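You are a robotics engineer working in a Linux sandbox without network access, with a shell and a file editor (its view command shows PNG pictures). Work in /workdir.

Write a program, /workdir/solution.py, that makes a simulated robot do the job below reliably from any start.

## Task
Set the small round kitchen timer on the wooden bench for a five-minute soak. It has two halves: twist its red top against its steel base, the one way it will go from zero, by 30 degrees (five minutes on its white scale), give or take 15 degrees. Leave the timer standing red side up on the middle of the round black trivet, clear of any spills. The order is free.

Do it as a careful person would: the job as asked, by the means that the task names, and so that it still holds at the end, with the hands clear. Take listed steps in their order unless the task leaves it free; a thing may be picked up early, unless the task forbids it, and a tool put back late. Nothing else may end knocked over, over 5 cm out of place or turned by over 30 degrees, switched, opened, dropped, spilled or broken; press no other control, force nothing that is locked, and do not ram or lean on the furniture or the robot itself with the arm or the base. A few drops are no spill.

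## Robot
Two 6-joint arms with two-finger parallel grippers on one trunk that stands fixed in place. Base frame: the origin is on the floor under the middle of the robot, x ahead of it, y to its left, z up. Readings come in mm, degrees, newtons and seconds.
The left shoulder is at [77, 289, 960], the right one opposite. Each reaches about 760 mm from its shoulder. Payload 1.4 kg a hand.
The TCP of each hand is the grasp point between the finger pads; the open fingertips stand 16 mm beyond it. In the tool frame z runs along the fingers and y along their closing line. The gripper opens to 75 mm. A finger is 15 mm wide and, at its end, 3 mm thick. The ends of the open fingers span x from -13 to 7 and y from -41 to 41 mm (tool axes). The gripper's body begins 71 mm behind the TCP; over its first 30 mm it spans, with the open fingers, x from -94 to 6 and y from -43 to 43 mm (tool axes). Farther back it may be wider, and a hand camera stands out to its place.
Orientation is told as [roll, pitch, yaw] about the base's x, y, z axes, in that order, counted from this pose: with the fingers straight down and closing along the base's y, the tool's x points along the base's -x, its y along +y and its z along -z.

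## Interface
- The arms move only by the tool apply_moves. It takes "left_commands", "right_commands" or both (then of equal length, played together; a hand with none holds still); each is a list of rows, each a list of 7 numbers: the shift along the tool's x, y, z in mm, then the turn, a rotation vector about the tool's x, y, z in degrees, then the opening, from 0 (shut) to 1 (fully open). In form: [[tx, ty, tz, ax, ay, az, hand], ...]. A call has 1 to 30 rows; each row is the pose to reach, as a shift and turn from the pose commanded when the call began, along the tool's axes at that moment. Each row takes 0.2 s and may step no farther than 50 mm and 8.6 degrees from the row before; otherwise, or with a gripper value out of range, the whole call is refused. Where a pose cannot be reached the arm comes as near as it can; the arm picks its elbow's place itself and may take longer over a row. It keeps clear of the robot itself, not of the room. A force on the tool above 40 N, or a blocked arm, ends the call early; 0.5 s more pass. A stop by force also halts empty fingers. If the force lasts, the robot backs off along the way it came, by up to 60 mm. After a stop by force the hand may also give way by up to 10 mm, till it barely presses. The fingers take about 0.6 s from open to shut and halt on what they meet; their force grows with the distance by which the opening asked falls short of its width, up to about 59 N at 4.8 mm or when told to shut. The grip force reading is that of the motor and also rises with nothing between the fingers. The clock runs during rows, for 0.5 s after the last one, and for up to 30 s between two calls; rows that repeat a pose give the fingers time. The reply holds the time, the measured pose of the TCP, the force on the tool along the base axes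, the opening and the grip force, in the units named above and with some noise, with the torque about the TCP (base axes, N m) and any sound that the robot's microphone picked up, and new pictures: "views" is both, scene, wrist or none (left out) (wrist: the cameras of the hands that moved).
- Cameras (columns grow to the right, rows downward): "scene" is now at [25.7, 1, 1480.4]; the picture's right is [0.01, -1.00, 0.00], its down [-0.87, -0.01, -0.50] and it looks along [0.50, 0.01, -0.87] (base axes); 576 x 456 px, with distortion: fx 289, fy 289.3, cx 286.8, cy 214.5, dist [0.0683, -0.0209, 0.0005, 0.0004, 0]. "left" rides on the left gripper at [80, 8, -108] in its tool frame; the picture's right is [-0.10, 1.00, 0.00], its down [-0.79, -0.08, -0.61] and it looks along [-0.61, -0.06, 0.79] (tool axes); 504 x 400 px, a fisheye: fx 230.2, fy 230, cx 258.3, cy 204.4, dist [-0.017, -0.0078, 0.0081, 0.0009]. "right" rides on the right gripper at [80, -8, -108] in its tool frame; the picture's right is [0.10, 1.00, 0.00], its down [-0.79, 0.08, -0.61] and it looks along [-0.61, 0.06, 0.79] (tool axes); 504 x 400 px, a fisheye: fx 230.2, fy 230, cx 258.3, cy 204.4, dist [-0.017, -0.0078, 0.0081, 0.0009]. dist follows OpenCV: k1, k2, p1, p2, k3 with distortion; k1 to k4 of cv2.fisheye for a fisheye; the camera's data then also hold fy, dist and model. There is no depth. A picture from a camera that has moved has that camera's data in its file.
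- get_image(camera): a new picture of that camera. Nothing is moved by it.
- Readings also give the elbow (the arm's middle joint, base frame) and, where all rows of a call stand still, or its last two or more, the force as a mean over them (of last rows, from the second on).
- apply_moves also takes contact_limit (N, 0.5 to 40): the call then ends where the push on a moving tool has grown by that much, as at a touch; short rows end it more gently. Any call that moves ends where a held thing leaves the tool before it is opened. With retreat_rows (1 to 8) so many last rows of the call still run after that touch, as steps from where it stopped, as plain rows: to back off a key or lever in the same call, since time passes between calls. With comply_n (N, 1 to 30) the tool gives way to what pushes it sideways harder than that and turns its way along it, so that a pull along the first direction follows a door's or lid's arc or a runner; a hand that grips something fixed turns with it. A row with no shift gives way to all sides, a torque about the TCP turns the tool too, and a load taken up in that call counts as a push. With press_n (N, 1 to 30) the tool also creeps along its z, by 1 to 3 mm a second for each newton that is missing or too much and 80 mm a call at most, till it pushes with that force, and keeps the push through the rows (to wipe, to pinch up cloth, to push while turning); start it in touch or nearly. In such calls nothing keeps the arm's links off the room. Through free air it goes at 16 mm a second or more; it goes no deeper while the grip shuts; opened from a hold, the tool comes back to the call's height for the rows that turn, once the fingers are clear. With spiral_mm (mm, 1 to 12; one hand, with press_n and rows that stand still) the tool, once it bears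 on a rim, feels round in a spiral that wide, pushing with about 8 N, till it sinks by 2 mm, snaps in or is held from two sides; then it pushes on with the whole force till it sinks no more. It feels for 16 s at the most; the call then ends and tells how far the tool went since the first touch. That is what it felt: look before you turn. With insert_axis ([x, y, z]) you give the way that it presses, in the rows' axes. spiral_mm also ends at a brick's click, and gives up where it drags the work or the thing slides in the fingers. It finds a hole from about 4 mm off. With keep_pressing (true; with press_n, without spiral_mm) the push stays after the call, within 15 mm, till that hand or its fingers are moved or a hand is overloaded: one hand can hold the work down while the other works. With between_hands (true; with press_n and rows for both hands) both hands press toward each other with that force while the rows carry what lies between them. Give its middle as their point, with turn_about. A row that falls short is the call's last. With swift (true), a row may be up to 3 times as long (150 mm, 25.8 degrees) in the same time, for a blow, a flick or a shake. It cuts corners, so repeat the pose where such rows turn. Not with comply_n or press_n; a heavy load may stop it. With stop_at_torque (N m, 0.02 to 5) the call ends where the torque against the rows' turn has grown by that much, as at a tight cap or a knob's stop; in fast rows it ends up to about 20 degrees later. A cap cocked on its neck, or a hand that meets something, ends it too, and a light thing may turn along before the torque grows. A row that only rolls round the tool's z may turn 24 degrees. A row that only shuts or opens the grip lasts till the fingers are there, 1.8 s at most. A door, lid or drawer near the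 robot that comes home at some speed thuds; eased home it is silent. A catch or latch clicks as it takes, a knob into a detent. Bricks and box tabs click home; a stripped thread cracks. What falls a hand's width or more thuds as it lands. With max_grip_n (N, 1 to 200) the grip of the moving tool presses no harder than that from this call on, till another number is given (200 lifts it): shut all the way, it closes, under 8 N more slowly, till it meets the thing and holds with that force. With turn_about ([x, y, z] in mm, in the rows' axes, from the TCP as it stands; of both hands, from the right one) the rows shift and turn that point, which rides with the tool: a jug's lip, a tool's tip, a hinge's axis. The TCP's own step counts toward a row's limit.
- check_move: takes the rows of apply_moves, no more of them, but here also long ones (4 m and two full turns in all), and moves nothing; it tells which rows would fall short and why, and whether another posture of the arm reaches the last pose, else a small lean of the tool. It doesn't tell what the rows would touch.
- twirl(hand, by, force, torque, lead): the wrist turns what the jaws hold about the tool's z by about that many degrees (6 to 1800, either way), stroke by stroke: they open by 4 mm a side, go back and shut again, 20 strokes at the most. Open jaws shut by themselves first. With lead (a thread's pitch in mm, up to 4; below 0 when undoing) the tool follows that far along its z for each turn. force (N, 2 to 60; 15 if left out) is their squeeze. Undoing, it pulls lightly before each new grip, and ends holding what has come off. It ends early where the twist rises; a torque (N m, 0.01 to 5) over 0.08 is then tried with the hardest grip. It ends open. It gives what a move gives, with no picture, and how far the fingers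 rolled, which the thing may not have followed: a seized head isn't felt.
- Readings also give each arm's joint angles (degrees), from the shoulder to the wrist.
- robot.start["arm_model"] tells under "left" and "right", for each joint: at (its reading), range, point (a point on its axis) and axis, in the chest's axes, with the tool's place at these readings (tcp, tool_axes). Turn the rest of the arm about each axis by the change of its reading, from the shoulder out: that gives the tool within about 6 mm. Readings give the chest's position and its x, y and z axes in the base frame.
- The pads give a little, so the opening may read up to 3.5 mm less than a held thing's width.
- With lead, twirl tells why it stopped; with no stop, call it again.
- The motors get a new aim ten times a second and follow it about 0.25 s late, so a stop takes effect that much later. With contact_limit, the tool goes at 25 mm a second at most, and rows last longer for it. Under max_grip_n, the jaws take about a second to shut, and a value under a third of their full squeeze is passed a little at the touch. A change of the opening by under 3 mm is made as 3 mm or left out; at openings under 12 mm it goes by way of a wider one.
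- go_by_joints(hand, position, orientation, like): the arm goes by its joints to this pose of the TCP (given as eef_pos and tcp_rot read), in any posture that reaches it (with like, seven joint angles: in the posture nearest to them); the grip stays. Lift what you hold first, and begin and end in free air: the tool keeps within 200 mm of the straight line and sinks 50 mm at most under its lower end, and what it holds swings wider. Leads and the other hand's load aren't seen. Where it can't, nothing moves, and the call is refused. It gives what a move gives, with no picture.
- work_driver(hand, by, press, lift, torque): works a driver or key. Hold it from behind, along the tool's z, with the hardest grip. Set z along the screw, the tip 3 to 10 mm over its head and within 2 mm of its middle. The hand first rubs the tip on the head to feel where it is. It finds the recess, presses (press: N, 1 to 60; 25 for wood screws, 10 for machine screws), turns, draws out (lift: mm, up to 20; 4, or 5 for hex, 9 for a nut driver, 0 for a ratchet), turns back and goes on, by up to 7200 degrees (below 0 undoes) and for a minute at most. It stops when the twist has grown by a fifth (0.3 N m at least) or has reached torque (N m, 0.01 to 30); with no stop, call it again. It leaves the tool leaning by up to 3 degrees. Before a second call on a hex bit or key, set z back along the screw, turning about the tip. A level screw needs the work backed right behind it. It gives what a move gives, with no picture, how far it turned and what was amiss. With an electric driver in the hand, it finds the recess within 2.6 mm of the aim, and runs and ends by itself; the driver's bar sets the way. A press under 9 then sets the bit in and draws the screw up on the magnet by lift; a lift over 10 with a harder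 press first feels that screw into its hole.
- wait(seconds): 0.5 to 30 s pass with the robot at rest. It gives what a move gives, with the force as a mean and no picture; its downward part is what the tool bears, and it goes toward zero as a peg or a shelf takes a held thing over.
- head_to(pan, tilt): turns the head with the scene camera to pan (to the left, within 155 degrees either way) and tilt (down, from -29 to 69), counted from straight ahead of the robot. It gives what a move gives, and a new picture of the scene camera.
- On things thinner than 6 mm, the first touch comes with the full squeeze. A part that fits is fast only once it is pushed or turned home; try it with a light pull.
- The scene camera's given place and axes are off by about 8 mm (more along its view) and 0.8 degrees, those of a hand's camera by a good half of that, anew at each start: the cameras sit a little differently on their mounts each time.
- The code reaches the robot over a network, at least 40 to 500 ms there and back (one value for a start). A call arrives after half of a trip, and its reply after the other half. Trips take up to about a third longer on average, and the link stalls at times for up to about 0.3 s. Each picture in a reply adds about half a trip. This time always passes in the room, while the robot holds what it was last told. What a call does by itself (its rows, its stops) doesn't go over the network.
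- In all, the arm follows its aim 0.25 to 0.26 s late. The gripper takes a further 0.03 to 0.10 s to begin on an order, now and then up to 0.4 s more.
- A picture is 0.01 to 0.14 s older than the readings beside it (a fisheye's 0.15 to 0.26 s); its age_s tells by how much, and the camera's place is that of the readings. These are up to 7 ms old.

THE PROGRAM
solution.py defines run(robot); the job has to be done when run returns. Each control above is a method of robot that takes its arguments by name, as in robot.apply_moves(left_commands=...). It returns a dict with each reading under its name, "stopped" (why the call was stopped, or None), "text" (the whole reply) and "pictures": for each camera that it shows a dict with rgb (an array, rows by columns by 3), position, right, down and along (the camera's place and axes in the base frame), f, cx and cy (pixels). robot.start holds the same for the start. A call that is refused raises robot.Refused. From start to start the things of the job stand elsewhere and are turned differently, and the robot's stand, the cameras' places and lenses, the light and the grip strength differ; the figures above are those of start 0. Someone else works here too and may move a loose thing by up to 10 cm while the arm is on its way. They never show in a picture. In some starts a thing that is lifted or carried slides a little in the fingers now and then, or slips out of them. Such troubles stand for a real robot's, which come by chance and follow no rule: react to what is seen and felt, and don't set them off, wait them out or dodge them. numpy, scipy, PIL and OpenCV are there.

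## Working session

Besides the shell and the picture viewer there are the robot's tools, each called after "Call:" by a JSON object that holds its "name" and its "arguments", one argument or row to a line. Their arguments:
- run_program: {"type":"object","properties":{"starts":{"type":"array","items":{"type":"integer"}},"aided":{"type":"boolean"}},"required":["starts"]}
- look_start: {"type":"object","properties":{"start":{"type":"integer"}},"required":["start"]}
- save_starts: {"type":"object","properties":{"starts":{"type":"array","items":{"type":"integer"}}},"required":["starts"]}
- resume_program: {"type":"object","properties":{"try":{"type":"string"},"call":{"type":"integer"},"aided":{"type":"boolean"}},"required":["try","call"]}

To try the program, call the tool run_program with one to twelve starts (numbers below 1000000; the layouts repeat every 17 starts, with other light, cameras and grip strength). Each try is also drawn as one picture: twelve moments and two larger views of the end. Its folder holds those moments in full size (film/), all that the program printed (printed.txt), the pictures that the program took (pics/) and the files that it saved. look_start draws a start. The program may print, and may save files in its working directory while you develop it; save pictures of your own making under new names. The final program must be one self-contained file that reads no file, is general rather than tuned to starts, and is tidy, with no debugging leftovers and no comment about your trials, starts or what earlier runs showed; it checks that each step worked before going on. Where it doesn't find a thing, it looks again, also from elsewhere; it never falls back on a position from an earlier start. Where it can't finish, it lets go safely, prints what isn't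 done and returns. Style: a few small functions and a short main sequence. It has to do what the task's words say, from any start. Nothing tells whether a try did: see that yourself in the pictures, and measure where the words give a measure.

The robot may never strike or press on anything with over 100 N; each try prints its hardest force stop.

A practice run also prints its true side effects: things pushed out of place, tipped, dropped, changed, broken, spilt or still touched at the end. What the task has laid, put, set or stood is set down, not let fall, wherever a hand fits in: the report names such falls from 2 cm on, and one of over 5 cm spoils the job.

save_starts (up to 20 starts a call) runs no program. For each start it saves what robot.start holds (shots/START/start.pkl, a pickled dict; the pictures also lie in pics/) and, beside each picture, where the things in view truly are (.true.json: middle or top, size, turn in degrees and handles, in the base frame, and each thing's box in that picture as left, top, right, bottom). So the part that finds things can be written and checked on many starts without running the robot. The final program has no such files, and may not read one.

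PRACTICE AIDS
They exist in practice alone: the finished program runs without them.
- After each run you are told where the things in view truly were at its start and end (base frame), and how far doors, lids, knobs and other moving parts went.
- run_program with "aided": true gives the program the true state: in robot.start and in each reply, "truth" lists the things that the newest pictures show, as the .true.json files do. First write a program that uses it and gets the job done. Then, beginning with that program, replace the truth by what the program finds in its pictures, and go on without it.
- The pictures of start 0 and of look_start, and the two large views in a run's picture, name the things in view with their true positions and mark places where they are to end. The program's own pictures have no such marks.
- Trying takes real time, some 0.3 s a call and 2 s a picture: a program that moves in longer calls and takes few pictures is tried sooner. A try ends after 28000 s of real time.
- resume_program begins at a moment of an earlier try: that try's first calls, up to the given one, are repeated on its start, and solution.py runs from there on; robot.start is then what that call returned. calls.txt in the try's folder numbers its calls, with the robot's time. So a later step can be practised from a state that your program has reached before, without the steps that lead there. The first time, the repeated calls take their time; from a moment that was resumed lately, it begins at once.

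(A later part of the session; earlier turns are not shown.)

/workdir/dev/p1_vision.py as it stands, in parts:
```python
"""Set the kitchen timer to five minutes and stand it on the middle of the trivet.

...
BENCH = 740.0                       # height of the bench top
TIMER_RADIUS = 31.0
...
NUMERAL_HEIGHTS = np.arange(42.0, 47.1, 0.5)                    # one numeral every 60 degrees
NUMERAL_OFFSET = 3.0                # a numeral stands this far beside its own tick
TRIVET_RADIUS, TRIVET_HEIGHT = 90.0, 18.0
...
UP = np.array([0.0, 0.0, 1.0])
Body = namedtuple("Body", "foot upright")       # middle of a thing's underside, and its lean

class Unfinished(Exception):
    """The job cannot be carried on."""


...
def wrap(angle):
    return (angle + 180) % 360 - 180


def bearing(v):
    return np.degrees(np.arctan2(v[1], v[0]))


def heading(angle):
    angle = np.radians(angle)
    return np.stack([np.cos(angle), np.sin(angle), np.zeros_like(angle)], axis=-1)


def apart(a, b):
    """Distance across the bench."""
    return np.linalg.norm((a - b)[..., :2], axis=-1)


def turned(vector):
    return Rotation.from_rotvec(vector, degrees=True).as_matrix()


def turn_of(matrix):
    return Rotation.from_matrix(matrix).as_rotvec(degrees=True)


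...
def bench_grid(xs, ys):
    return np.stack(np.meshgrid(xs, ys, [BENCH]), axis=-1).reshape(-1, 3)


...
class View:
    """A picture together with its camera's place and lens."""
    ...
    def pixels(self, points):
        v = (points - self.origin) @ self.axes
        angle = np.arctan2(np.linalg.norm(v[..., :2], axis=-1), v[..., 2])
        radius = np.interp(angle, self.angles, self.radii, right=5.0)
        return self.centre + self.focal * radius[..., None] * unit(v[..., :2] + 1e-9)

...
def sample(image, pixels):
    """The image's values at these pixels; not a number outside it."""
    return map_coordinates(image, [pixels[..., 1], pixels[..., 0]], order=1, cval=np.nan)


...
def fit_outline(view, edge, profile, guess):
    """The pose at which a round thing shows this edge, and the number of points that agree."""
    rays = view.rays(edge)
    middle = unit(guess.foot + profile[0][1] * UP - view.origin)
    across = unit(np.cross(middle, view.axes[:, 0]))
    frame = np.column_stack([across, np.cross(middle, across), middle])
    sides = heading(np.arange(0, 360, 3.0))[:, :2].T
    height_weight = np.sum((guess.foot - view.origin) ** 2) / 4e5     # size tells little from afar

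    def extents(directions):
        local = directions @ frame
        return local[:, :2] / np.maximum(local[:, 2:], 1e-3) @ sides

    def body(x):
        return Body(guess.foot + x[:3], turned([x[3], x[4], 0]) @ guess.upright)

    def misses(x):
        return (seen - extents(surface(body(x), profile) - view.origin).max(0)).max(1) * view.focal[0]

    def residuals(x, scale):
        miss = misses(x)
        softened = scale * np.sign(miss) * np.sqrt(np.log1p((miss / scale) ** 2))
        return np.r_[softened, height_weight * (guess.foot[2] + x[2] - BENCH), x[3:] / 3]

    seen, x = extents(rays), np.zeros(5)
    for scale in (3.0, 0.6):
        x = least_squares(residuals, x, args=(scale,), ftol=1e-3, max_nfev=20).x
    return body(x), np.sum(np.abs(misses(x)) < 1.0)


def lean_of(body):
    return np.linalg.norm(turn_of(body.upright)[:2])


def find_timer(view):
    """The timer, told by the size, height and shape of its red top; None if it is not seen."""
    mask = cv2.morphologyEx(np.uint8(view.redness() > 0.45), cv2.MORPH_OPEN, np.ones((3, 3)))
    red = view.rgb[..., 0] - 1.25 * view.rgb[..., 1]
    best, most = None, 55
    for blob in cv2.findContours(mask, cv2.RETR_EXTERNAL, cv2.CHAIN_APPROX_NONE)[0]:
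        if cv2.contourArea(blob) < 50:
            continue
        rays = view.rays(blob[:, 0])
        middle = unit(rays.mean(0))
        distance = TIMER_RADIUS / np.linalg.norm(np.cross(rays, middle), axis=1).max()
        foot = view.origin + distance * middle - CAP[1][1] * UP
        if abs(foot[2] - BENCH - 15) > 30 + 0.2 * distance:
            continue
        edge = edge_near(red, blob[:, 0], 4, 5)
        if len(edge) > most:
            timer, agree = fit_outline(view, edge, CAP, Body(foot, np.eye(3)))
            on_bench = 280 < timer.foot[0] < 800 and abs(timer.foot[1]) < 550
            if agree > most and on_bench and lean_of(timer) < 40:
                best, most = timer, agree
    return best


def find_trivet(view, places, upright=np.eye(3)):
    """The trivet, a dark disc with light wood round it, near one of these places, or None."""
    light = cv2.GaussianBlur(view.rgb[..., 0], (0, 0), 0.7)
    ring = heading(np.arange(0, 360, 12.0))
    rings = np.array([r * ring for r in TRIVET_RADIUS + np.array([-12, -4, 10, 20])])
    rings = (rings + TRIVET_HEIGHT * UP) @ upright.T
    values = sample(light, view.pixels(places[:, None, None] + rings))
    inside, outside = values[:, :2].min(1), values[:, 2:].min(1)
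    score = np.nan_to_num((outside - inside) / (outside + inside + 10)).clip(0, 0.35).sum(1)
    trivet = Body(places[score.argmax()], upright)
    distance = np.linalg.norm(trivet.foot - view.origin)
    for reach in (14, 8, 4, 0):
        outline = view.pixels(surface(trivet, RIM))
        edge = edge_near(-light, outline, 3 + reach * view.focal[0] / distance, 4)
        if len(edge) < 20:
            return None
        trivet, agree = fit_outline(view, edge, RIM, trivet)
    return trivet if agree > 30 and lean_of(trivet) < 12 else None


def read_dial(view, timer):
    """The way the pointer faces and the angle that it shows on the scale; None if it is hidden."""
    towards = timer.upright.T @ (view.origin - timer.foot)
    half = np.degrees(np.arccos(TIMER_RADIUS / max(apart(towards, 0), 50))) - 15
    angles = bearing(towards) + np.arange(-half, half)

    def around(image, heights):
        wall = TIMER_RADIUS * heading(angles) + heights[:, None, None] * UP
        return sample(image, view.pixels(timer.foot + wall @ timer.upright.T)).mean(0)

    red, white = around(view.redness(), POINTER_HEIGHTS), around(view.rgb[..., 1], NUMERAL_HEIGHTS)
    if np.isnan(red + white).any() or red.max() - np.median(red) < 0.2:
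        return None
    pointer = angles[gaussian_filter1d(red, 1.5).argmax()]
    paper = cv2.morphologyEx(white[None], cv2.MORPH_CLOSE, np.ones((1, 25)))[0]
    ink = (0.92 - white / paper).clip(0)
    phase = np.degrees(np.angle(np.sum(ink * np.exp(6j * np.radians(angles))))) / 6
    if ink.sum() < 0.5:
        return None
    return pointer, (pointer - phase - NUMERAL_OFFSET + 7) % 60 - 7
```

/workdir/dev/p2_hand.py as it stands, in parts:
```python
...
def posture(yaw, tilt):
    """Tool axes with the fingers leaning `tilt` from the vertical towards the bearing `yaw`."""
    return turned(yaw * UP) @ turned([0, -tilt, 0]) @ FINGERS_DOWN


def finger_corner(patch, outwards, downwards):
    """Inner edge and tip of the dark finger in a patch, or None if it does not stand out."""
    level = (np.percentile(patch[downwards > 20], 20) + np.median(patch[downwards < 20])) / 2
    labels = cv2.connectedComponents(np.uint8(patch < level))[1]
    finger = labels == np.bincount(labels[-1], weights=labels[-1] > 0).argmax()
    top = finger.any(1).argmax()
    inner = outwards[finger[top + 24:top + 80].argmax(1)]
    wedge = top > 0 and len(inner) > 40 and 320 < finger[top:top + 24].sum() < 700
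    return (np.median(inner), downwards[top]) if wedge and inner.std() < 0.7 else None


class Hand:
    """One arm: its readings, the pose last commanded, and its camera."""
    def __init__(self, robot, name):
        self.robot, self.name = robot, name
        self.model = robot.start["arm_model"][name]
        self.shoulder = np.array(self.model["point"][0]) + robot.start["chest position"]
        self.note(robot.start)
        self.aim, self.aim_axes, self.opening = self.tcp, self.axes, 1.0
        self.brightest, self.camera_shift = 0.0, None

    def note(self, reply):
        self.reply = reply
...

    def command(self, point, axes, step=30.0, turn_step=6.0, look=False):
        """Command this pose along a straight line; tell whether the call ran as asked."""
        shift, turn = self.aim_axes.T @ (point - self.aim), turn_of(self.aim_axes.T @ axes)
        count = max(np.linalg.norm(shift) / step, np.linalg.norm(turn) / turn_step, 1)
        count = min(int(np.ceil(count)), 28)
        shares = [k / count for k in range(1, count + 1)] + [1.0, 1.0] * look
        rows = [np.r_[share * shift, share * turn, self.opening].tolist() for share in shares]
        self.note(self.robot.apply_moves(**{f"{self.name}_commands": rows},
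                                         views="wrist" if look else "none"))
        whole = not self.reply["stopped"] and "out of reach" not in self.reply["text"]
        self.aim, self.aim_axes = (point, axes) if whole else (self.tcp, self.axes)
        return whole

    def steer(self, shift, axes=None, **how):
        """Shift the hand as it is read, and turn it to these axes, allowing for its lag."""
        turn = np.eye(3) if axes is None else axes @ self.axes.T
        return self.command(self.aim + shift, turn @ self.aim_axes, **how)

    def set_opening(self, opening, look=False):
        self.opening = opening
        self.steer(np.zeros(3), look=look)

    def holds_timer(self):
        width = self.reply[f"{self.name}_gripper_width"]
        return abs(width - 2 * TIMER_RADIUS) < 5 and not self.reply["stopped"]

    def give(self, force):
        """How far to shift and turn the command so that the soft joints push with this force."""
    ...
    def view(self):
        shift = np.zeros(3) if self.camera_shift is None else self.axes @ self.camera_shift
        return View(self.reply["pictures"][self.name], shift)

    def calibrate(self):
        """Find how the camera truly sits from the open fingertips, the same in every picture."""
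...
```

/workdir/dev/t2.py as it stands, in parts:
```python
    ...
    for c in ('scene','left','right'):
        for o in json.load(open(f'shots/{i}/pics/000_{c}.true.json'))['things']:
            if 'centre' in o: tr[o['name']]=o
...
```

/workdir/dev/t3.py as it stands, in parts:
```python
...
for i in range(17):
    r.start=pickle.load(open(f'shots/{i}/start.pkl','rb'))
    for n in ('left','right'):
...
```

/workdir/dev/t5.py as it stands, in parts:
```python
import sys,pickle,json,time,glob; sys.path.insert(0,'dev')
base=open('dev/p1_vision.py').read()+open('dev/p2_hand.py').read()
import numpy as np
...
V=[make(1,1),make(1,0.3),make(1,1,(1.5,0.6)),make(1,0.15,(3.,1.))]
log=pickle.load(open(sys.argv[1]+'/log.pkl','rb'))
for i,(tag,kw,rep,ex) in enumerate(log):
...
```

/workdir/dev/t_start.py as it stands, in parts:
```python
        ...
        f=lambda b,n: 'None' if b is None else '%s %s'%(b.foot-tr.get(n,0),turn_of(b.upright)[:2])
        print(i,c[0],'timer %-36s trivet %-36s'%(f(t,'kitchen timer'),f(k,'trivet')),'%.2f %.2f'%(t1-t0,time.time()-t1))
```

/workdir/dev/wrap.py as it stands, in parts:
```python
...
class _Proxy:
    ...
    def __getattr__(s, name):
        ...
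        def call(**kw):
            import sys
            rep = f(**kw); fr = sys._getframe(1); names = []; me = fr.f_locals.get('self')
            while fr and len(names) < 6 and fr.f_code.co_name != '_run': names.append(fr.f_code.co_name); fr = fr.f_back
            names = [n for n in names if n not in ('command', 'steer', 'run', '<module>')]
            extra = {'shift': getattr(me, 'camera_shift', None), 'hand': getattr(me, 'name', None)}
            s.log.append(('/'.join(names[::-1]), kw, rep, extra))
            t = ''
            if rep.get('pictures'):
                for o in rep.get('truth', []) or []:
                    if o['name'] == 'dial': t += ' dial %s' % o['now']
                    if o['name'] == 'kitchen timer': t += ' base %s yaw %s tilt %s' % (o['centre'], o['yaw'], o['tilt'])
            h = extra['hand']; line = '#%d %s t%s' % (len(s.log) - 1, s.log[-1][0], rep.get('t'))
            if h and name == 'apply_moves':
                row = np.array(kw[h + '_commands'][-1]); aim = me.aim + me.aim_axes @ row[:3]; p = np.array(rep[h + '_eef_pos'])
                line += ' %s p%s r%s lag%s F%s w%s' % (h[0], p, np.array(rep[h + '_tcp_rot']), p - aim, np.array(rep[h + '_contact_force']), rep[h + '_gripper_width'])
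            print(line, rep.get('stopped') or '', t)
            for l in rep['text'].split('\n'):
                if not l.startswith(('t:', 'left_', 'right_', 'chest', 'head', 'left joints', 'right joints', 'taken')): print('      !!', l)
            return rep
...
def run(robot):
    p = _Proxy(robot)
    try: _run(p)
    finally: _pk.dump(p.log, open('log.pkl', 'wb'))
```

```bash
cd /workdir; python3 - <<'E'
s=open('dev/p1_vision.py').read()
s=s.replace('''    def residuals(x, scale):
        miss = misses(x)
''','''    def residuals(x, outer, inner):
        miss = misses(x)
        scale = np.where(miss > 0, outer, inner)        # an edge seen inside may be just a sheen
''').replace('''    for scale in (3.0, 0.6):
        x = least_squares(residuals, x, args=(scale,), ftol=1e-3, max_nfev=20).x''','''    for scales in ((3.0, 0.9), (0.6, 0.6)):
        x = least_squares(residuals, x, args=scales, ftol=1e-3, max_nfev=20).x''').replace("None, 55","None, 42").replace("NUMERAL_OFFSET = 3.0 ","NUMERAL_OFFSET = 1.5 ")
open('dev/p1_vision.py','w').write(s)
s=open('dev/p2_hand.py').read()
s=s.replace("    return (np.median(inner), downwards[top]) if wedge and inner.std() < 0.7 else None","    clean = wedge and inner.std() < 0.7 and inner.min() > outwards[0]\n    return (np.median(inner), downwards[top]) if clean else None")
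open('dev/p2_hand.py','w').write(s)
E
cat > dev/t6.py <<'E'
import sys,pickle,json,time,glob
s=open('dev/p1_vision.py').read().replace("    return trivet if agree > 30","    INFO[:]=[score.max(),agree,len(edge)]\n    return trivet if agree > 30")
INFO=[0,0,0]; exec(s)
np.set_printoptions(precision=1,suppress=True,linewidth=200)
for i in range(17):
    s=pickle.load(open(f'shots/{i}/start.pkl','rb'))
    tr={}
    for c in ('scene','left','right'):
        for o in json.load(open(f'shots/{i}/pics/000_{c}.true.json'))['things']:
            if 'centre' in o: tr[o['name']]=np.array([*o['centre'][:2],740])
    for c in ('scene','left','right'):
        v=View(s['pictures'][c]); INFO[:]=[0,0,0]
        t=find_timer(v)
        k=find_trivet(v,bench_grid(np.arange(330,760,10.),np.arange(-450,451,10.)))
        f=lambda b,n: 'None' if b is None else '%s %s'%(b.foot-tr.get(n,0),turn_of(b.upright)[:2])
        print(i,c[0],'timer %-36s trivet %-36s'%(f(t,'kitchen timer'),f(k,'trivet')),np.array(INFO))
for r in sorted(glob.glob('runs/*')):
    for tag,kw,rep,*ex in pickle.load(open(r+'/log.pkl','rb'))[1:]:
        if 'scene' in (rep.get('pictures') or {}):
            v=View(rep['pictures']['scene']); k=find_trivet(v,bench_grid(np.arange(330,760,10.),np.arange(-450,451,10.))); print(r,k and k.foot,INFO)
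E
python3 dev/t6.py
```

```text
0 s timer [ 4.3 -4.3 -0. ] [-0.8  1. ]         trivet [ 4.6 -7.5  0.1] [-0.3 -0.8]         [ 8.9 81.  83. ]
0 l timer [10.   2.1 -4.7] [ 1.  -0.4]         trivet [11.1  8.9 -0.2] [ 2.2 -0.7]         [ 6.5 57.  59. ]
0 r timer [-12.4  10.9   0.3] [1.4 0.6]        trivet [-9.4  8.5  0.2] [0.6 1.7]           [10.2 90.  90. ]
1 s timer [ 7.4 -2.  -0. ] [-0.5  1.2]         trivet [ 61.2 322.4   0. ] [3.7 9.8]        [ 6.1 38.  66. ]
1 l timer [ 38.2 -30.1   4.4] [-1.3 -9.2]      trivet [  6.8 -46.6   0.2] [-3.1 -4. ]      [ 4.6 49.  51. ]
1 r timer None                                 trivet [ 4.9 -5.  -1. ] [-1.5  0.9]         [ 8.7 78.  81. ]
2 s timer [-15.5  -9.6  -0. ] [-1.6  4. ]      trivet [-11.8 -10.2  -0. ] [-1.9  1.5]      [ 7.3 64.  64. ]
2 l timer [-7.  -9.2 -1.2] [-1.   1.8]         trivet [ -6.1 -12.8   0.1] [-1.4  1. ]      [ 7.8 66.  69. ]
2 r timer None                                 trivet [-11.3   7.3  -4.5] [0.7 2.7]        [ 9.2 89.  90. ]
3 s timer None                                 trivet None                                 [ 7.2 51.  79. ]
3 l timer [ 7.4 19.  -0.3] [-0.3 -1.1]         trivet [29.8  7.9  0.3] [-1.1 -1.6]         [ 6.1 43.  48. ]
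3 r timer None                                 trivet [-11.5  24.6   0.5] [1.5 1.4]        [ 7.6 70.  72. ]
4 s timer [ 1.2 11.6 -0. ] [-0.4 -0.6]         trivet [-2.3  3.2  0.1] [ 0.7 -2.3]         [ 8.8 81.  84. ]
4 l timer [-21.4   7.6  -0.2] [-0.2  4.8]      trivet [ 0.9  6.  -5.3] [1.6 3.3]           [ 8.8 70.  90. ]
4 r timer None                                 trivet [2.2 6.9 0.4] [ 1.1 -0.8]            [ 8.1 79.  81. ]
5 s timer [-4.5 -3.5 -0. ] [-1.1  1.5]         trivet [111.3 486.6  -0. ] [-5.7  8.8]      [ 6.4 45.  64. ]
5 l timer [11.7  0.2 -0.7] [-1.1 -1.2]         trivet [20.6 -6.8  0.6] [-1.  -0.9]         [ 9.3 87.  90. ]
5 r timer None                                 trivet [6.9 0.2 1.4] [-0.6 -0.5]            [ 7.6 65.  70. ]
6 s timer [ 8.8  6.2 -0. ] [-1.3  0.2]         trivet [132.9 356.1   0. ] [-8.5  1.8]      [ 6.6 45.  67. ]
6 l timer [-3.9  1.9 -4. ] [0.5 4. ]           trivet [-5.4 11.3 -0.2] [2.4 3.5]           [ 7.1 58.  60. ]
6 r timer [27.3 -8.7 -0.4] [ 0.1 -0.4]         trivet [  7.1 -17.9  -1.7] [0.6 0.8]        [ 9.9 89.  90. ]
7 s timer [-4. -3. -0.] [-0.8  1.7]            trivet [ 92.5 446.6   0. ] [0.5 3.2]        [ 6.5 41.  65. ]
7 l timer [ 13.1 -17.4  -0.1] [-2.7 -1.7]      trivet None                                 [ 5.3 16.  42. ]
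7 r timer None                                 trivet [-11.5 -20.4  -1.4] [-3.2  5. ]      [ 7.7 59.  77. ]
8 s timer [ 4.8 -3.7 -0. ] [-0.6  1. ]         trivet [ 7.5 -5.4  0. ] [-0.1 -4.2]         [ 5.9 47.  55. ]
8 l timer [8.1 2.2 1. ] [-0.5 -2.3]            trivet [20.  -9.6  1.3] [-0.9 -1.4]         [ 8.9 82.  90. ]
8 r timer None                                 trivet [25.4 20.9  1.3] [ 1.1 -6.5]         [ 5.6 58.  68. ]
9 s timer [-10.9  -3.8  -0. ] [-0.7  0.8]      trivet [ 53.8 427.5   0. ] [-4.4  5.4]      [ 6.4 34.  63. ]
9 l timer [-3.5 -1.9 -4. ] [-0.1  3.4]         trivet [-3.7  2.9 -0.7] [0.8 2.7]           [ 8.4 66.  75. ]
9 r timer [-18.6 -48.7  -1. ] [-6.5  5.1]      trivet [-23.5 -36.5  -2.9] [-3.3  6.4]      [ 8. 55. 76.]
10 s timer [-16.2 -11.7  -0. ] [-0.5  4.1]      trivet [-14.8  -9.7  -0.1] [-1.2  3.6]      [ 7.2 66.  70. ]
10 l timer [-18.7   7.2  -8.2] [2.  3.7]        trivet [-36.8  22.2  -3.1] [5.4 4.6]        [ 7.9 60.  79. ]
10 r timer [13.3 37.3  3.1] [ 5.7 -2.9]         trivet [ 3.1 19.2  2.6] [ 2.5 -1.6]         [ 8.1 79.  81. ]
11 s timer [ -5.1 -12.7  -0. ] [-0.4  2.8]      trivet [ -7.6 -11.8  -0. ] [1.5 1.5]        [ 5.7 55.  59. ]
11 l timer [  2.  -15.7  -0.1] [1.4 2.4]        trivet [  5.8 -26.4  -0. ] [-2.9  1.2]      [ 8.4 89.  90. ]
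11 r timer None                                 trivet [-4.4  8.2 -6. ] [1.2 1.5]           [ 8.7 80.  82. ]
12 s timer [ 7.8 -1.8 -0. ] [-0.4  1.4]         trivet [ 3.9 -4.2  0. ] [ 0.7 -0.7]         [ 9.6 85.  87. ]
12 l timer [ 22.7 -17.4  -0. ] [-1. -4.]        trivet [ 12.5 -18.9   2.2] [-0.4 -2.5]      [ 8.9 85.  90. ]
12 r timer None                                 trivet [19.3 14.5  8.1] [ 3.6 -6.5]         [ 7. 79. 80.]
13 s timer [-1.1 13.2 -0. ] [-0.1  3. ]         trivet [-1.7 13.8 -0. ] [1.5 1.9]           [ 9.1 81.  86. ]
13 l timer [-46.5  14.3  -1.1] [4.7 7.2]        trivet None                                 [ 5.5 24.  43. ]
13 r timer [-7.3 -5.6 -1.4] [0.  2.9]           trivet [-5.2 -4.7 -5.3] [-0.3  2.8]         [ 8.9 79.  80. ]
14 s timer [17.3  5.5 -0. ] [-0.4  0. ]         trivet [ 9.7 -0.4  0. ] [ 0.2 -0.6]         [ 6.2 48.  50. ]
14 l timer [-42.2   0.3  -0.7] [-0.8  7.7]      trivet [-14.7   3.5  -0.1] [-0.5  4.6]      [ 6.9 61.  63. ]
14 r timer None                                 trivet [ 3.6 -7.7  0.9] [0.6 0.7]           [ 8.4 80.  83. ]
15 s timer [-9.9  5.4 -0. ] [-1.5  2.2]         trivet None                                 [ 7. 39. 65.]
15 l timer [-0.3 -1.7 -2.1] [0.3 3.6]           trivet [-0.7  4.3 -0.6] [2.  1.2]           [ 7.6 52.  65. ]
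15 r timer None                                 trivet [ 4.7  2.4 -0.3] [ 0. -0.]           [ 8. 79. 85.]
16 s timer [21.9  4.3 -0. ] [-0.1 -0.7]         trivet [140.9 431.6   0. ] [ 2.2 -2.4]      [ 5.7 40.  65. ]
16 l timer [ 25.1 -24.    2.1] [-2.6 -6.4]      trivet None                                 [ 4.6 26.  40. ]
16 r timer [21.7 28.3  0. ] [ 2.2 -0.8]         trivet [4.3 7.1 2.3] [ 1.2 -2.7]            [ 7.2 65.  66. ]Traceback (most recent call last):
  File "/workdir/dev/t6.py", line 18, in <module>
    for tag,kw,rep,*ex in pickle.load(open(r+'/log.pkl','rb'))[1:]:
        ^^^^^^^^^^^^^^
ValueError: not enough values to unpack (expected at least 3, got 2)
```

```bash
cd /workdir; python3 - <<'E'
s=open('dev/p1_vision.py').read()
s=s.replace('''class Unfinished(Exception):
    """The job cannot be carried on."""''','''class Mishap(Exception):
    """A step did not work out: the hands withdraw and the bench is looked over anew."""''')
s=s.replace('def find_trivet(view, places, upright=np.eye(3)):','def find_trivet(view, places, least, upright=np.eye(3)):').replace("agree > 30 and lean_of(trivet) < 12","agree > least and lean_of(trivet) < 14")
s=s.replace('''def read_dial(''','''def bare_places(view, trivet):
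    """Places on the bench with only wood round them, as told by the colour beside the trivet."""
    def colours(points):
        return np.stack([sample(layer, view.pixels(points)) for layer in layers], axis=-1)

    r, g, b = np.log(cv2.GaussianBlur(view.rgb, (0, 0), 1.0) + 10).transpose(2, 0, 1)
    layers, ring = (r, r - g, g - b), heading(np.arange(0, 360, 15.0))
    wood = np.nanmedian(colours(trivet.foot + (TRIVET_RADIUS + 30) * ring), axis=0)
    places = bench_grid(np.arange(350, 621, 10.0), np.arange(-350, 351, 10.0))
    discs = places[:, None] + np.vstack([radius * ring for radius in range(10, 71, 15)])
    bare = np.all(np.abs(colours(discs) - wood) < [0.55, 0.12, 0.15], axis=(1, 2))
    return places[bare & (apart(places, trivet.foot) > TRIVET_RADIUS + 80)]


def read_dial(''')
open('dev/p1_vision.py','w').write(s)
s=open('dev/p2_hand.py').read()
s=s.replace('''    def command(self''','''    def facing(self, place):
        return bearing(place - self.shoulder)

    def tilt_for(self, place):
        """The least tilt of the fingers with which the hand reaches this place."""
        return (apart(place, self.shoulder) - 455) / 4.3

    def swing(self, place, tilt):
        """How far the hand can turn aside at this place and still reach it."""
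        return min(np.degrees(np.arccos(np.clip(self.tilt_for(place) / tilt, 0, 1))), 55)

    def command(self''',1)
s=s.replace('''    def holds_timer(self):
        width = self.reply[f"{self.name}_gripper_width"]
        return abs(width - 2 * TIMER_RADIUS) < 5 and not self.reply["stopped"]
''','''    def check_hold(self):
        if abs(self.reply[f"{self.name}_gripper_width"] - 2 * TIMER_RADIUS) > 6:
            raise Mishap("the timer is not between the fingers")

    def let_go(self):
        """Ease off, open, and rise clear of whatever is between the fingers."""
        self.command(self.tcp, self.axes)
        self.set_opening(1.0)
        self.command(self.tcp + 60 * UP, self.axes, step=15)

    def park(self):
        """Withdraw to the side, out of the head camera's view of the bench."""
        rest = np.array([300, np.sign(self.shoulder[1]) * 380, 1000])
        if np.linalg.norm(self.tcp - rest) < 30:
            return
        if self.opening < 1 or self.tcp[2] < BENCH + 110:
            self.let_go()
        self.command(rest, posture(0, 0), look=self.camera_shift is None)
        self.calibrate()
''')
s=s.replace('''        self.brightest, self.camera_shift = 0.0, None
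''','''        self.brightest, self.camera_shift = 0.0, None
        self.calibrate()
''')
open('dev/p2_hand.py','w').write(s)
E
cat > dev/p3_job.py <<'E'


# ---------------------------------------------------------------- handling the timer

GRIP = 54.0                     # height of the grasp point over the timer's foot
HOVER = 45.0                    # height of the open hand over the grasp point while it looks
CARRY = 35.0                    # height of the carried timer over the bench
PRESS = 17.0                    # newtons on the base that keep it from turning along
TWIST_TILT, EASY_TILT, MOST_TILT = 22.0, 31.0, 50.0


def sight_timer(hand):
    hand.calibrate()
    timer = find_timer(hand.view())
    if timer is None:
        raise Mishap("the timer is not where it was seen")
    return timer


def sight_trivet(hand, timer, place):
    """The trivet in the hand's picture, even if it has been moved from this place; or None."""
    near = np.arange(-130, 131, 10.0)
    return find_trivet(hand.view(), bench_grid(place[0] + near, place[1] + near), 30, timer.upright)


def hover(hand, timer, yaw, tilt, height=HOVER):
    hand.command(timer.foot + (GRIP + height) * UP, timer.upright @ posture(yaw, tilt), look=True)
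    return sight_timer(hand)


def inspect(hand, place):
    """Look at the timer from close by, going round it till the pointer shows."""
    timer = Body(place, np.eye(3))
    tilt = np.clip(hand.tilt_for(place) + 5, 30, MOST_TILT)
    if apart(hand.tcp, place) > 40:
        timer = hover(hand, timer, hand.facing(place), tilt, 2 * HOVER)
    for side in (0, 1, -1):
        yaw = hand.facing(timer.foot) + side * hand.swing(timer.foot, tilt)
        timer = hover(hand, timer, yaw, tilt)
        dial = read_dial(hand.view(), timer)
        if dial:
            return (timer, *dial)
    return timer, None, None


def grasp(hand, timer, yaw, tilt):
    """Steer the open fingers down round the red top by the camera, and shut them."""
    place = timer.foot
    timer = hover(hand, timer, yaw, tilt)
    if hand.camera_shift is None:
        raise Mishap("the fingertips cannot be made out")
    for attempt in range(12):
        if apart(timer.foot, place) > 30:
            raise Mishap("the timer has been moved")
        miss = timer.upright.T @ (hand.tcp - timer.foot) - GRIP * UP
        aside, above = apart(miss, 0), miss[2]
        if aside < 4 and abs(above) < 2.5:
            hand.set_opening(0.0)
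            hand.check_hold()
            return timer
        height = 35 if aside > 6 or attempt == 0 else 12 if above > 22 else 0
        axes = timer.upright @ posture(yaw, tilt) if height == 35 else None
        point = timer.foot + timer.upright @ UP * (GRIP + height)
        hand.steer(point - hand.tcp, axes, step=12, look=True)
        timer = sight_timer(hand)
    raise Mishap("the fingers do not get round the timer")


def twist(hand, timer, angle):
    """Turn the red top clockwise by this angle, pressing the base down so that it stays."""
    tilt = max(hand.tilt_for(timer.foot) + 3, 15)
    timer = grasp(hand, timer, hand.facing(timer.foot) + angle / 2, tilt)
    axis, point, axes = timer.upright @ UP, hand.tcp, hand.axes
    twisted = turned(-angle * axis) @ axes
    shift, bend = hand.give(-PRESS * axis)
    if hand.command(point + shift, bend @ axes, step=10):
        hand.command(point + shift, bend @ twisted, turn_step=3)
        hand.command(point, twisted, step=10)
    hand.let_go()


def travel(hand, point, axes):
    """Carry the timer in short legs, making up for the arm's sag after each."""
    start, start_axes, turn = hand.tcp, hand.axes, turn_of(axes @ hand.axes.T)
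    legs = int(max(np.linalg.norm(point - start) / 70, np.linalg.norm(turn) / 35)) + 1
    for share in np.arange(1, legs + 1) / legs:
        hand.steer(start + share * (point - start) - hand.tcp, turned(share * turn) @ start_axes,
                   step=20, look=share == 1)
        hand.check_hold()


def lift(hand, height):
    for _ in range(4):
        if hand.tcp[2] < height - 4:
            hand.steer((height - hand.tcp[2]) * UP, step=10)
            hand.check_hold()


def set_down(hand, drop):
    """Lower the timer by about `drop`, the last part in small steps, till it is borne."""
    floor = hand.tcp[2] - drop
    for _ in range(20):
        before = hand.tcp[2]
        step = np.clip(before - floor - 6, 5, 15)
        hand.steer(-step * UP, step=5)
        hand.check_hold()
        stuck, lag = before - hand.tcp[2] < 0.4 * step, hand.tcp[2] - hand.aim[2]
        if stuck and lag > (5 if hand.tcp[2] < floor + 8 else 25):
            break
    hand.let_go()


def centre_over(hand, place, tilt):
    """Bring the held timer over the trivet's middle; its height over it, or None if that fails."""
    for _ in range(5):
        timer = find_timer(hand.view())
        trivet = timer and sight_trivet(hand, timer, place)
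        if not trivet or hand.tilt_for(trivet.foot) > tilt + 2:
            return None
        place, miss = trivet.foot, trivet.upright.T @ (timer.foot - trivet.foot)
        if apart(miss, 0) < 6:
            break
        travel(hand, hand.tcp - trivet.upright @ (miss * [1, 1, 0]), hand.axes)
    return miss[2] - TRIVET_HEIGHT


def carry(hand, timer, pointer, goal, reader, onto_trivet=False):
    """Stand the timer at the goal, turned so that the reader's camera will see the pointer."""
    place = timer.foot
    tilt = np.clip(max(hand.tilt_for(place), hand.tilt_for(goal)) + 5, 25, MOST_TILT)
    turn = 180 if pointer is None else reader.facing(goal) + 180 - pointer
    turn = wrap(turn - hand.facing(goal) + hand.facing(place))
    first, last = (np.clip(turn / 2, -hand.swing(p, tilt), hand.swing(p, tilt)) for p in (place, goal))
    timer = grasp(hand, timer, hand.facing(place) - first, tilt)
    home, home_axes = hand.tcp, hand.axes
    rise = np.clip(BENCH + CARRY - timer.foot[2], 15, CARRY) * UP
    lift(hand, (home + rise)[2])
    turn = hand.facing(goal) + last - hand.facing(place) + first
    travel(hand, np.r_[goal[:2], home[2]] + rise, turned(turn * UP) @ home_axes)
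    drop = centre_over(hand, goal, tilt) if onto_trivet else hand.tcp[2] - home[2] + rise[2] * 0
    if drop is None:
        travel(hand, home + rise, home_axes)
        set_down(hand, hand.tcp[2] - home[2])
        raise Mishap("the trivet is not where it was seen")
    set_down(hand, drop)
    return np.r_[hand.tcp[:2], BENCH + onto_trivet * TRIVET_HEIGHT]


# ---------------------------------------------------------------- the job

SETTING = 30.0                  # five minutes
SPARE = 5.0                     # the clockwork runs back a little before the job is over


def overviews(robot, hands):
    """Pictures of the whole bench, one after another from different places."""
    for pan, tilt in ((0, 58), (20, 48), (-20, 48)):
        yield View(robot.head_to(pan=pan, tilt=tilt)["pictures"]["scene"])
    for hand in hands:
        for y in (0.7 * hand.shoulder[1], 0):
            hand.command(np.array([350, y, 1000]), posture(0, 10), look=True)
            hand.calibrate()
            yield hand.view()
        hand.park()


def survey(robot, hands):
    """Where the timer and the trivet are, and the bare places on the bench."""
    for hand in hands:
        hand.park()
    timer, trivet, bare = None, None, None
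    for view in overviews(robot, hands):
        timer = timer or find_timer(view)
        if not trivet:
            trivet = find_trivet(view, bench_grid(np.arange(330, 760, 10.0), np.arange(-450, 451, 10.0)), 55)
            bare = trivet and bare_places(view, trivet)
        if timer and trivet:
            return timer.foot, trivet.foot, bare
    raise Mishap(f"the {'trivet' if timer else 'timer'} cannot be found")


def work_spot(bare, place, goal, hand, placer):
    """A bare place on the way to the goal, where the placing hand can twist the timer."""
    if not len(bare):
        raise Mishap("there is no bare place on the bench")
    strain = 2 * (placer.tilt_for(bare) - 10).clip(0) + (hand.tilt_for(bare) - 15).clip(0)
    return bare[np.argmin(apart(bare, place) + apart(bare, goal) + 10 * strain)]


def stands_centred(hand, timer, goal):
    trivet = sight_trivet(hand, timer, goal)
    if trivet is None:
        return False
    miss = trivet.upright.T @ (timer.foot - trivet.foot) - TRIVET_HEIGHT * UP
    return np.linalg.norm(miss) < 15 and (trivet.upright.T @ timer.upright)[2, 2] > 0.98


def work(robot, hands, done):
    """Look at the timer and do what is due, till it is seen to be set and on the trivet."""
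    place, goal, bare = survey(robot, hands)
    able = [hand for hand in hands if max(hand.tilt_for(place), hand.tilt_for(goal)) < EASY_TILT]
    placer = min(able or hands, key=lambda hand: hand.tilt_for(goal))
    for _ in range(10):
        hand, idle = sorted(hands, key=lambda hand: max(hand.tilt_for(place), EASY_TILT + (hand is not placer)))
        idle.park()
        timer, pointer, setting = inspect(hand, place)
        place, seen_at = timer.foot, place
        if apart(place, seen_at) > 40:
            continue
        done["stood on the trivet"] = placed = apart(place, goal) < 130 and stands_centred(hand, timer, goal)
        done["set"] = is_set = pointer is not None and (-7 if placed else -1) < setting - SETTING < 10
        if is_set and placed:
            return
        if hand is placer and is_set:
            place = carry(hand, timer, pointer, goal, placer, onto_trivet=True)
        elif hand is placer and pointer is not None and hand.tilt_for(place) < TWIST_TILT:
            twist(hand, timer, SETTING + SPARE - setting)
        else:
            place = carry(hand, timer, pointer, work_spot(bare, place, goal, hand, placer), placer)
    raise Mishap("the steps do not lead to the end")


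def run(robot):
    hands = [Hand(robot, name) for name in ("left", "right")]
    done = {"set": False, "stood on the trivet": False}
    for _ in range(6):
        try:
            work(robot, hands, done)
            place, goal, _ = survey(robot, hands)
            done["stood on the trivet"] = apart(place, goal) < 35
        except (Mishap, robot.Refused) as mishap:
            print("Trouble:", mishap)
            continue
        if all(done.values()):
            print("The timer is set to five minutes and stands on the middle of the trivet.")
            return
    for hand in hands:
        hand.park()
    print("Not done: the timer is not seen to be", " or ".join(step for step in done if not done[step]))
E
cat > dev/build.sh <<'E'
#!/bin/bash
cd /workdir; cat dev/p1_vision.py dev/p2_hand.py dev/p3_job.py > solution.py
[ "$1" = final ] || cat dev/wrap.py >> solution.py
python3 -m py_compile solution.py && wc -l solution.py
E
chmod +x dev/build.sh; dev/build.sh
cat > dev/t7.py <<'E'
import pickle
exec(open('dev/p1_vision.py').read())
log=pickle.load(open('runs/006_start6/log.pkl','rb'))
p=[l[2]['pictures']['scene'] for l in log[1:] if 'scene' in (l[2].get('pictures') or {})][0]
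v=View(p); k=find_trivet(v,bench_grid(np.arange(330,760,10.),np.arange(-450,451,10.)),55); b=bare_places(v,k); print(k.foot,len(b),b.min(0),b.max(0))
im=cv2.resize(p['rgb'][...,::-1],None,fx=2,fy=2)
for q in v.pixels(b): cv2.circle(im,tuple(int(x) for x in q*2),1,(0,255,0),-1)
cv2.imwrite('dev/v.png',im[100:600])
E
python3 dev/t7.py
```

```text
657 solution.py
[534.82035886 -54.04217538 740.07147703] 392 [ 450. -350.  740.] [620. 350. 740.]
```

View /workdir/dev/v.png

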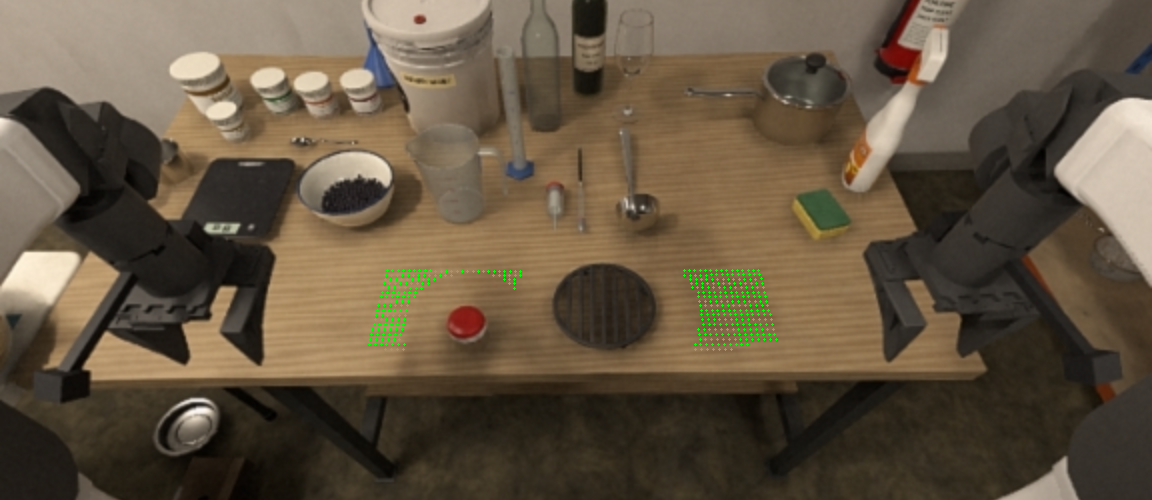

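```bash
cd /workdir; python3 - <<'E'
s=open('dev/p1_vision.py').read()
s=s.replace("for radius in range(10, 71, 15)","for radius in (12, 25, 40, 55)").replace("TRIVET_RADIUS + 80)","TRIVET_RADIUS + 68)")
open('dev/p1_vision.py','w').write(s)
s=open('dev/p3_job.py').read()
a=s.index("def work_spot"); b=s.index("def run(robot)")
s=s[:a]+'''def work_spot(bare, place, goal, hands):
    """A bare place on the way to the goal that these hands reach with ease."""
    if not len(bare):
        raise Mishap("there is no bare place on the bench")
    strain = sum((hand.tilt_for(bare) - 10).clip(0) ** 2 for hand in hands)
    return bare[np.argmin(apart(bare, place) + apart(bare, goal) + strain)]


def stands_centred(hand, timer, goal):
    trivet = apart(timer.foot, goal) < 130 and sight_trivet(hand, timer, goal)
    if not trivet:
        return False
    miss = trivet.upright.T @ (timer.foot - trivet.foot) - TRIVET_HEIGHT * UP
    return np.linalg.norm(miss) < 15 and (trivet.upright.T @ timer.upright)[2, 2] > 0.98


def hand_for(hands, placer, place, is_set):
    """The hand that is to place the timer, if it can work on it here; else the nearer one."""
    if placer.tilt_for(place) < (EASY_TILT if is_set else TWIST_TILT):
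        return placer
    return min(hands, key=lambda hand: hand.tilt_for(place) - 3 * (hand is placer))


def work(robot, hands, done):
    """Look at the timer and do what is due, till it is seen to be set and on the trivet."""
    place, goal, bare = survey(robot, hands)
    able = [hand for hand in hands if max(hand.tilt_for(place), hand.tilt_for(goal)) < EASY_TILT]
    placer = min(able or hands, key=lambda hand: hand.tilt_for(goal))
    for _ in range(12):
        hand = hand_for(hands, placer, place, done["set"])
        hands[hand is hands[0]].park()
        timer, pointer, setting = inspect(hand, place)
        place, moved = timer.foot, apart(timer.foot, place) > 40
        done["placed"] = stands_centred(hand, timer, goal)
        if pointer is not None:
            done["set"] = (-7 if done["placed"] else -2) < setting - SETTING < 10
            if all(done.values()):
                return
        if moved or (done["set"] and hand is not hand_for(hands, placer, place, True)):
            continue
        if done["set"] and hand is placer:
            place = carry(hand, timer, pointer, goal, placer, onto_trivet=True)
        elif not done["set"] and pointer is not None and hand.tilt_for(place) < TWIST_TILT + 2:
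            twist(hand, timer, SETTING + SPARE - setting)
        else:
            place = carry(hand, timer, pointer, work_spot(bare, place, goal, (hand, placer)), placer)
    raise Mishap("the steps do not lead to the end")


'''+s[b:].replace('"stood on the trivet"','"placed"')
s=s.replace(" + rise[2] * 0","")
open('dev/p3_job.py','w').write(s)
E
dev/build.sh
```

```text
665 solution.py
```

Call:
{"name": "run_program", "arguments": {
  "starts": [0],
  "aided": true
}}

```text
start 0: the program crashed; ended at 35 s after 14 calls; force stops 0; side effects: timer/top is still touched; picture: runs/007_start0/film.png
truly, at the start (base frame, mm): dial middle [380.0, 21.0, 788.0], turned to 0.0 degrees (shut 0.0, open 355.0); kitchen timer middle [380.0, 21.0, 757.0], turned 91.0 degrees; trivet top [484.0, -146.0, 758.0], turned -77.0 degrees; trivet middle [484.0, -146.0, 749.0], turned -77.0 degrees; measuring jug middle [730.0, 160.0, 812.0], turned -90.0 degrees
truly, at the end (base frame, mm): dial middle [371.0, 13.0, 818.0], turned to 0.1 degrees (shut 0.0, open 355.0); kitchen timer middle [370.0, 12.0, 788.0], turned 91.0 degrees; trivet top [484.0, -146.0, 758.0], turned -77.0 degrees; trivet middle [484.0, -146.0, 749.0], turned -77.0 degrees; airlock middle [705.0, -16.0, 758.0], turned 90.0 degrees; hydrometer middle [775.0, -68.0, 747.0], turned 90.0 degrees; measuring jug middle [730.0, 160.0, 812.0], turned -90.0 degrees; ladle middle [790.0, -170.0, 784.0], turned -178.0 degrees
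truly, parts that move: dial turns from 0 (shut) to 355 (open) degrees: 0 at the start, 0 to 0.1 on the way, 0.1 at the end
0
       find_timer (array([381.3,  22.8, 742.6]), array([2.7, 0.6]))
#10 work/carry/grasp t29.1 r p[383.   19.7 809.2] r[ -0.1 -28.  100.2] lag[1.5 1.7 5.9] F[0.8 0.2 1.8] w75.0   dial 0.0 base [380.0, 21.0, 757.0] yaw 91.0 tilt 0
       find_timer (array([380.9,  21.2, 743.5]), array([2.4, 0.5]))
#11 work/carry/grasp t30.4 r p[381.5  19.2 796.9] r[  0.  -28.  100.2] lag[1.5 2.  5.3] F[0.4 0.8 1.1] w75.0   dial 0.0 base [380.0, 21.0, 757.0] yaw 91.0 tilt 0
       find_timer (array([380.5,  21.5, 743.4]), array([2.7, 0.4]))
#12 work/carry/grasp/set_opening t32.1 r p[381.3  19.6 796.8] r[ -0.1 -27.9 100.3] lag[1.3 2.4 5.2] F[-0.2  0.   1.7] w60.5  
#13 work/carry/lift t33.5 r p[372.9  11.  807.7] r[  2.9 -26.4  98.9] lag[ -7.1  -6.2 -15.4] F[-1.6 -0.2 -5. ] w60.5  
#14 work/carry/lift t34.8 r p[373.8  12.1 828.4] r[  2.8 -26.5  99. ] lag[ -6.2  -5.1 -15.4] F[-0.1  0.1 -3.1] w60.5  
Traceback (most recent call last):
  File "solution.py", line 664, in run
    try: _run(p)
         ~~~~^^^
  File "solution.py", line 661, in _run
    def _run(p): _inner(p)
                 ~~~~~~^^^
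  File "solution.py", line 610, in run
    work(robot, hands, done)
    ~~~~^^^^^^^^^^^^^^^^^^^^
  File "solution.py", line 601, in work
    place = carry(hand, timer, pointer, work_spot(bare, place, goal, (hand, placer)), placer)
  File "solution.py", line 513, in carry
    travel(hand, np.r_[goal[:2], home[2]] + rise, turned(turn * UP) @ home_axes)
    ~~~~~~^^^^^^^^^^^^^^^^^^^^^^^^^^^^^^^^^^^^^^^^^^^^^^^^^^^^^^^^^^^^^^^^^^^^^^
  File "solution.py", line 461, in travel
    hand.steer(start + share * (point - start) - hand.tcp, turned(share * turn) @ start_axes,
    ~~~~~~~~~~^^^^^^^^^^^^^^^^^^^^^^^^^^^^^^^^^^^^^^^^^^^^^^^^^^^^^^^^^^^^^^^^^^^^^^^^^^^^^^^
  File "solution.py", line 312, in steer
    return self.command(self.aim + shift, turn @ self.aim_axes, **how)
           ~~~~~~~~~~~~^^^^^^^^^^^^^^^^^^^^^^^^^^^^^^^^^^^^^^^^^^^^^^^
  File "solution.py", line 301, in command
    shares = [k / count for k in range(1, count + 1)] + [1.0, 1.0] * look
                                                        ~~~~~~~~~~~^~~~~~
TypeError: can't multiply sequence by non-int of type 'numpy.bool'
```

```bash
cd /workdir; sed -i 's/+ \[1.0, 1.0\] \* look$/+ ([1.0, 1.0] if look else [])/' dev/p2_hand.py; python3 - <<'E'
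s=open('dev/wrap.py').read()
s=s.replace("            if rep.get('pictures'):\n                for o in rep.get('truth', []) or []:","            if True:\n                for o in rep.get('truth', []) or []:\n                    if o['name'] == 'trivet' and 'top' in o: t += ' K%s' % o['top'][:2]")
s=s.replace("    finally: _pk.dump(p.log, open('log.pkl', 'wb'))","    finally: _pk.dump(p.log, open('log.pkl', 'wb')); print('\\n' * 60)")
open('dev/wrap.py','w').write(s)
E
dev/build.sh
```

```text
666 solution.py
```

Call:
{"name": "run_program", "arguments": {
  "starts": [0],
  "aided": true
}}

```text
start 0: the program ran to its end; ended at 108 s after 61 calls; force stops 0; side effects: none; picture: runs/008_start0/film.png
truly, at the start (base frame, mm): dial middle [380.0, 21.0, 788.0], turned to 0.0 degrees (shut 0.0, open 355.0); kitchen timer middle [380.0, 21.0, 757.0], turned 91.0 degrees; trivet top [484.0, -146.0, 758.0], turned -77.0 degrees; trivet middle [484.0, -146.0, 749.0], turned -77.0 degrees; measuring jug middle [730.0, 160.0, 812.0], turned -90.0 degrees
truly, at the end (base frame, mm): dial middle [486.0, -146.0, 806.0], turned to 30.0 degrees (shut 0.0, open 355.0); kitchen timer middle [486.0, -146.0, 775.0], turned -76.0 degrees; trivet top [484.0, -146.0, 758.0], turned -77.0 degrees; trivet middle [484.0, -146.0, 749.0], turned -77.0 degrees
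truly, parts that move: dial turns from 0 (shut) to 355 (open) degrees: 0 at the start, 0 to 33.6 on the way, 30 at the end
.0 tilt 1 K[484.0, -146.0]
       find_timer (array([ 484.5, -145.2,  776.5]), array([ 0.2, -1. ]))
       find_trivet (array([ 481.9, -145.9,  738.7]), array([-0.3,  0.4]))
#52 work/carry/set_down t95.5 r p[ 482.9 -145.8  818.9] r[  0.9 -26.4   4.2] lag[-4.6 -1.8 -0.7] F[0.2 0.1 0.3] w60.9   dial 31.3 base [485.0, -146.0, 782.0] yaw -76.0 tilt 1 K[484.0, -146.0]
#53 work/carry/set_down t96.3 r p[ 482.8 -145.7  814. ] r[  0.9 -26.4   4.2] lag[-4.7 -1.7 -0.6] F[0.1 0.4 0.1] w60.9   dial 31.2 base [486.0, -146.0, 776.0] yaw -76.0 tilt 1 K[484.0, -146.0]
#54 work/carry/set_down t97.2 r p[ 482.8 -145.5  812.5] r[  0.9 -26.5   4.2] lag[-4.7 -1.5  2.9] F[-0.1 -0.3  2.1] w60.9   dial 31.1 base [486.0, -145.0, 776.0] yaw -76.0 tilt 1 K[484.0, -146.0]
#55 work/carry/set_down t98.0 r p[ 483.  -145.7  812.3] r[  0.9 -26.5   4.2] lag[-4.5 -1.7  7.7] F[ 0.6 -0.9  4.6] w60.9   dial 31.0 base [486.0, -145.0, 776.0] yaw -76.0 tilt 1 K[484.0, -146.0]
#56 work/carry/set_down/let_go t98.9 r p[ 482.9 -145.9  812.8] r[  0.9 -26.5   4.2] lag[-0.1 -0.2  0.5] F[ 0.1 -0.4 -0.5] w60.9   dial 31.0 base [486.0, -146.0, 776.0] yaw -76.0 tilt 1 K[484.0, -146.0]
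#57 carry/set_down/let_go/set_opening t100.0 r p[ 483.1 -146.1  813. ] r[  0.9 -26.5   4.2] lag[ 0.1 -0.4  0.7] F[ 0.3 -0.7 -0.5] w74.8   dial 30.8 base [486.0, -146.0, 775.0] yaw -76.0 tilt 0 K[484.0, -146.0]
#58 work/carry/set_down/let_go t101.6 r p[ 481.1 -147.5  864.6] r[  0.7 -25.6   4.3] lag[-2.  -1.4 -8.4] F[ 0.5 -0.5 -3.7] w74.8   dial 30.6 base [486.0, -146.0, 775.0] yaw -76.0 tilt 0 K[484.0, -146.0]
#59 work/inspect/hover t103.3 r p[ 479.6 -147.   851.9] r[  0.1 -28.8  19.5] lag[-1.5  0.5 -5.1] F[ 4.8  2.  -1.2] w74.8   dial 30.5 base [486.0, -146.0, 775.0] yaw -76.0 tilt 0 K[484.0, -146.0]
       find_timer (array([ 486.1, -147.1,  759.8]), array([ 0.5, -0.7]))
       read_dial [-164.    28.8]
       find_trivet (array([ 483.3, -148.1,  738.9]), array([-0.3, -0. ]))
#60 survey/park t106.3 r p[ 300.1 -378.   996.4] r[0.4 0.7 0.1] lag[ 0.1  2.  -3.6] F[1.8 0.4 0.1] w74.8   dial 30.2 base [486.0, -146.0, 775.0] yaw -76.0 tilt 0 K[484.0, -146.0]
#61 survey/overviews t107.5   dial 30.1 base [486.0, -146.0, 775.0] yaw -76.0 tilt 0 K[484.0, -146.0]
       find_timer (array([ 507.1, -157.6,  740. ]), array([-0.8, -2.5]))
       find_trivet (array([ 488.2, -153.7,  740.1]), array([-0.3, -0.5]))
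The timer is set to five minutes and stands on the middle of the trivet.
```

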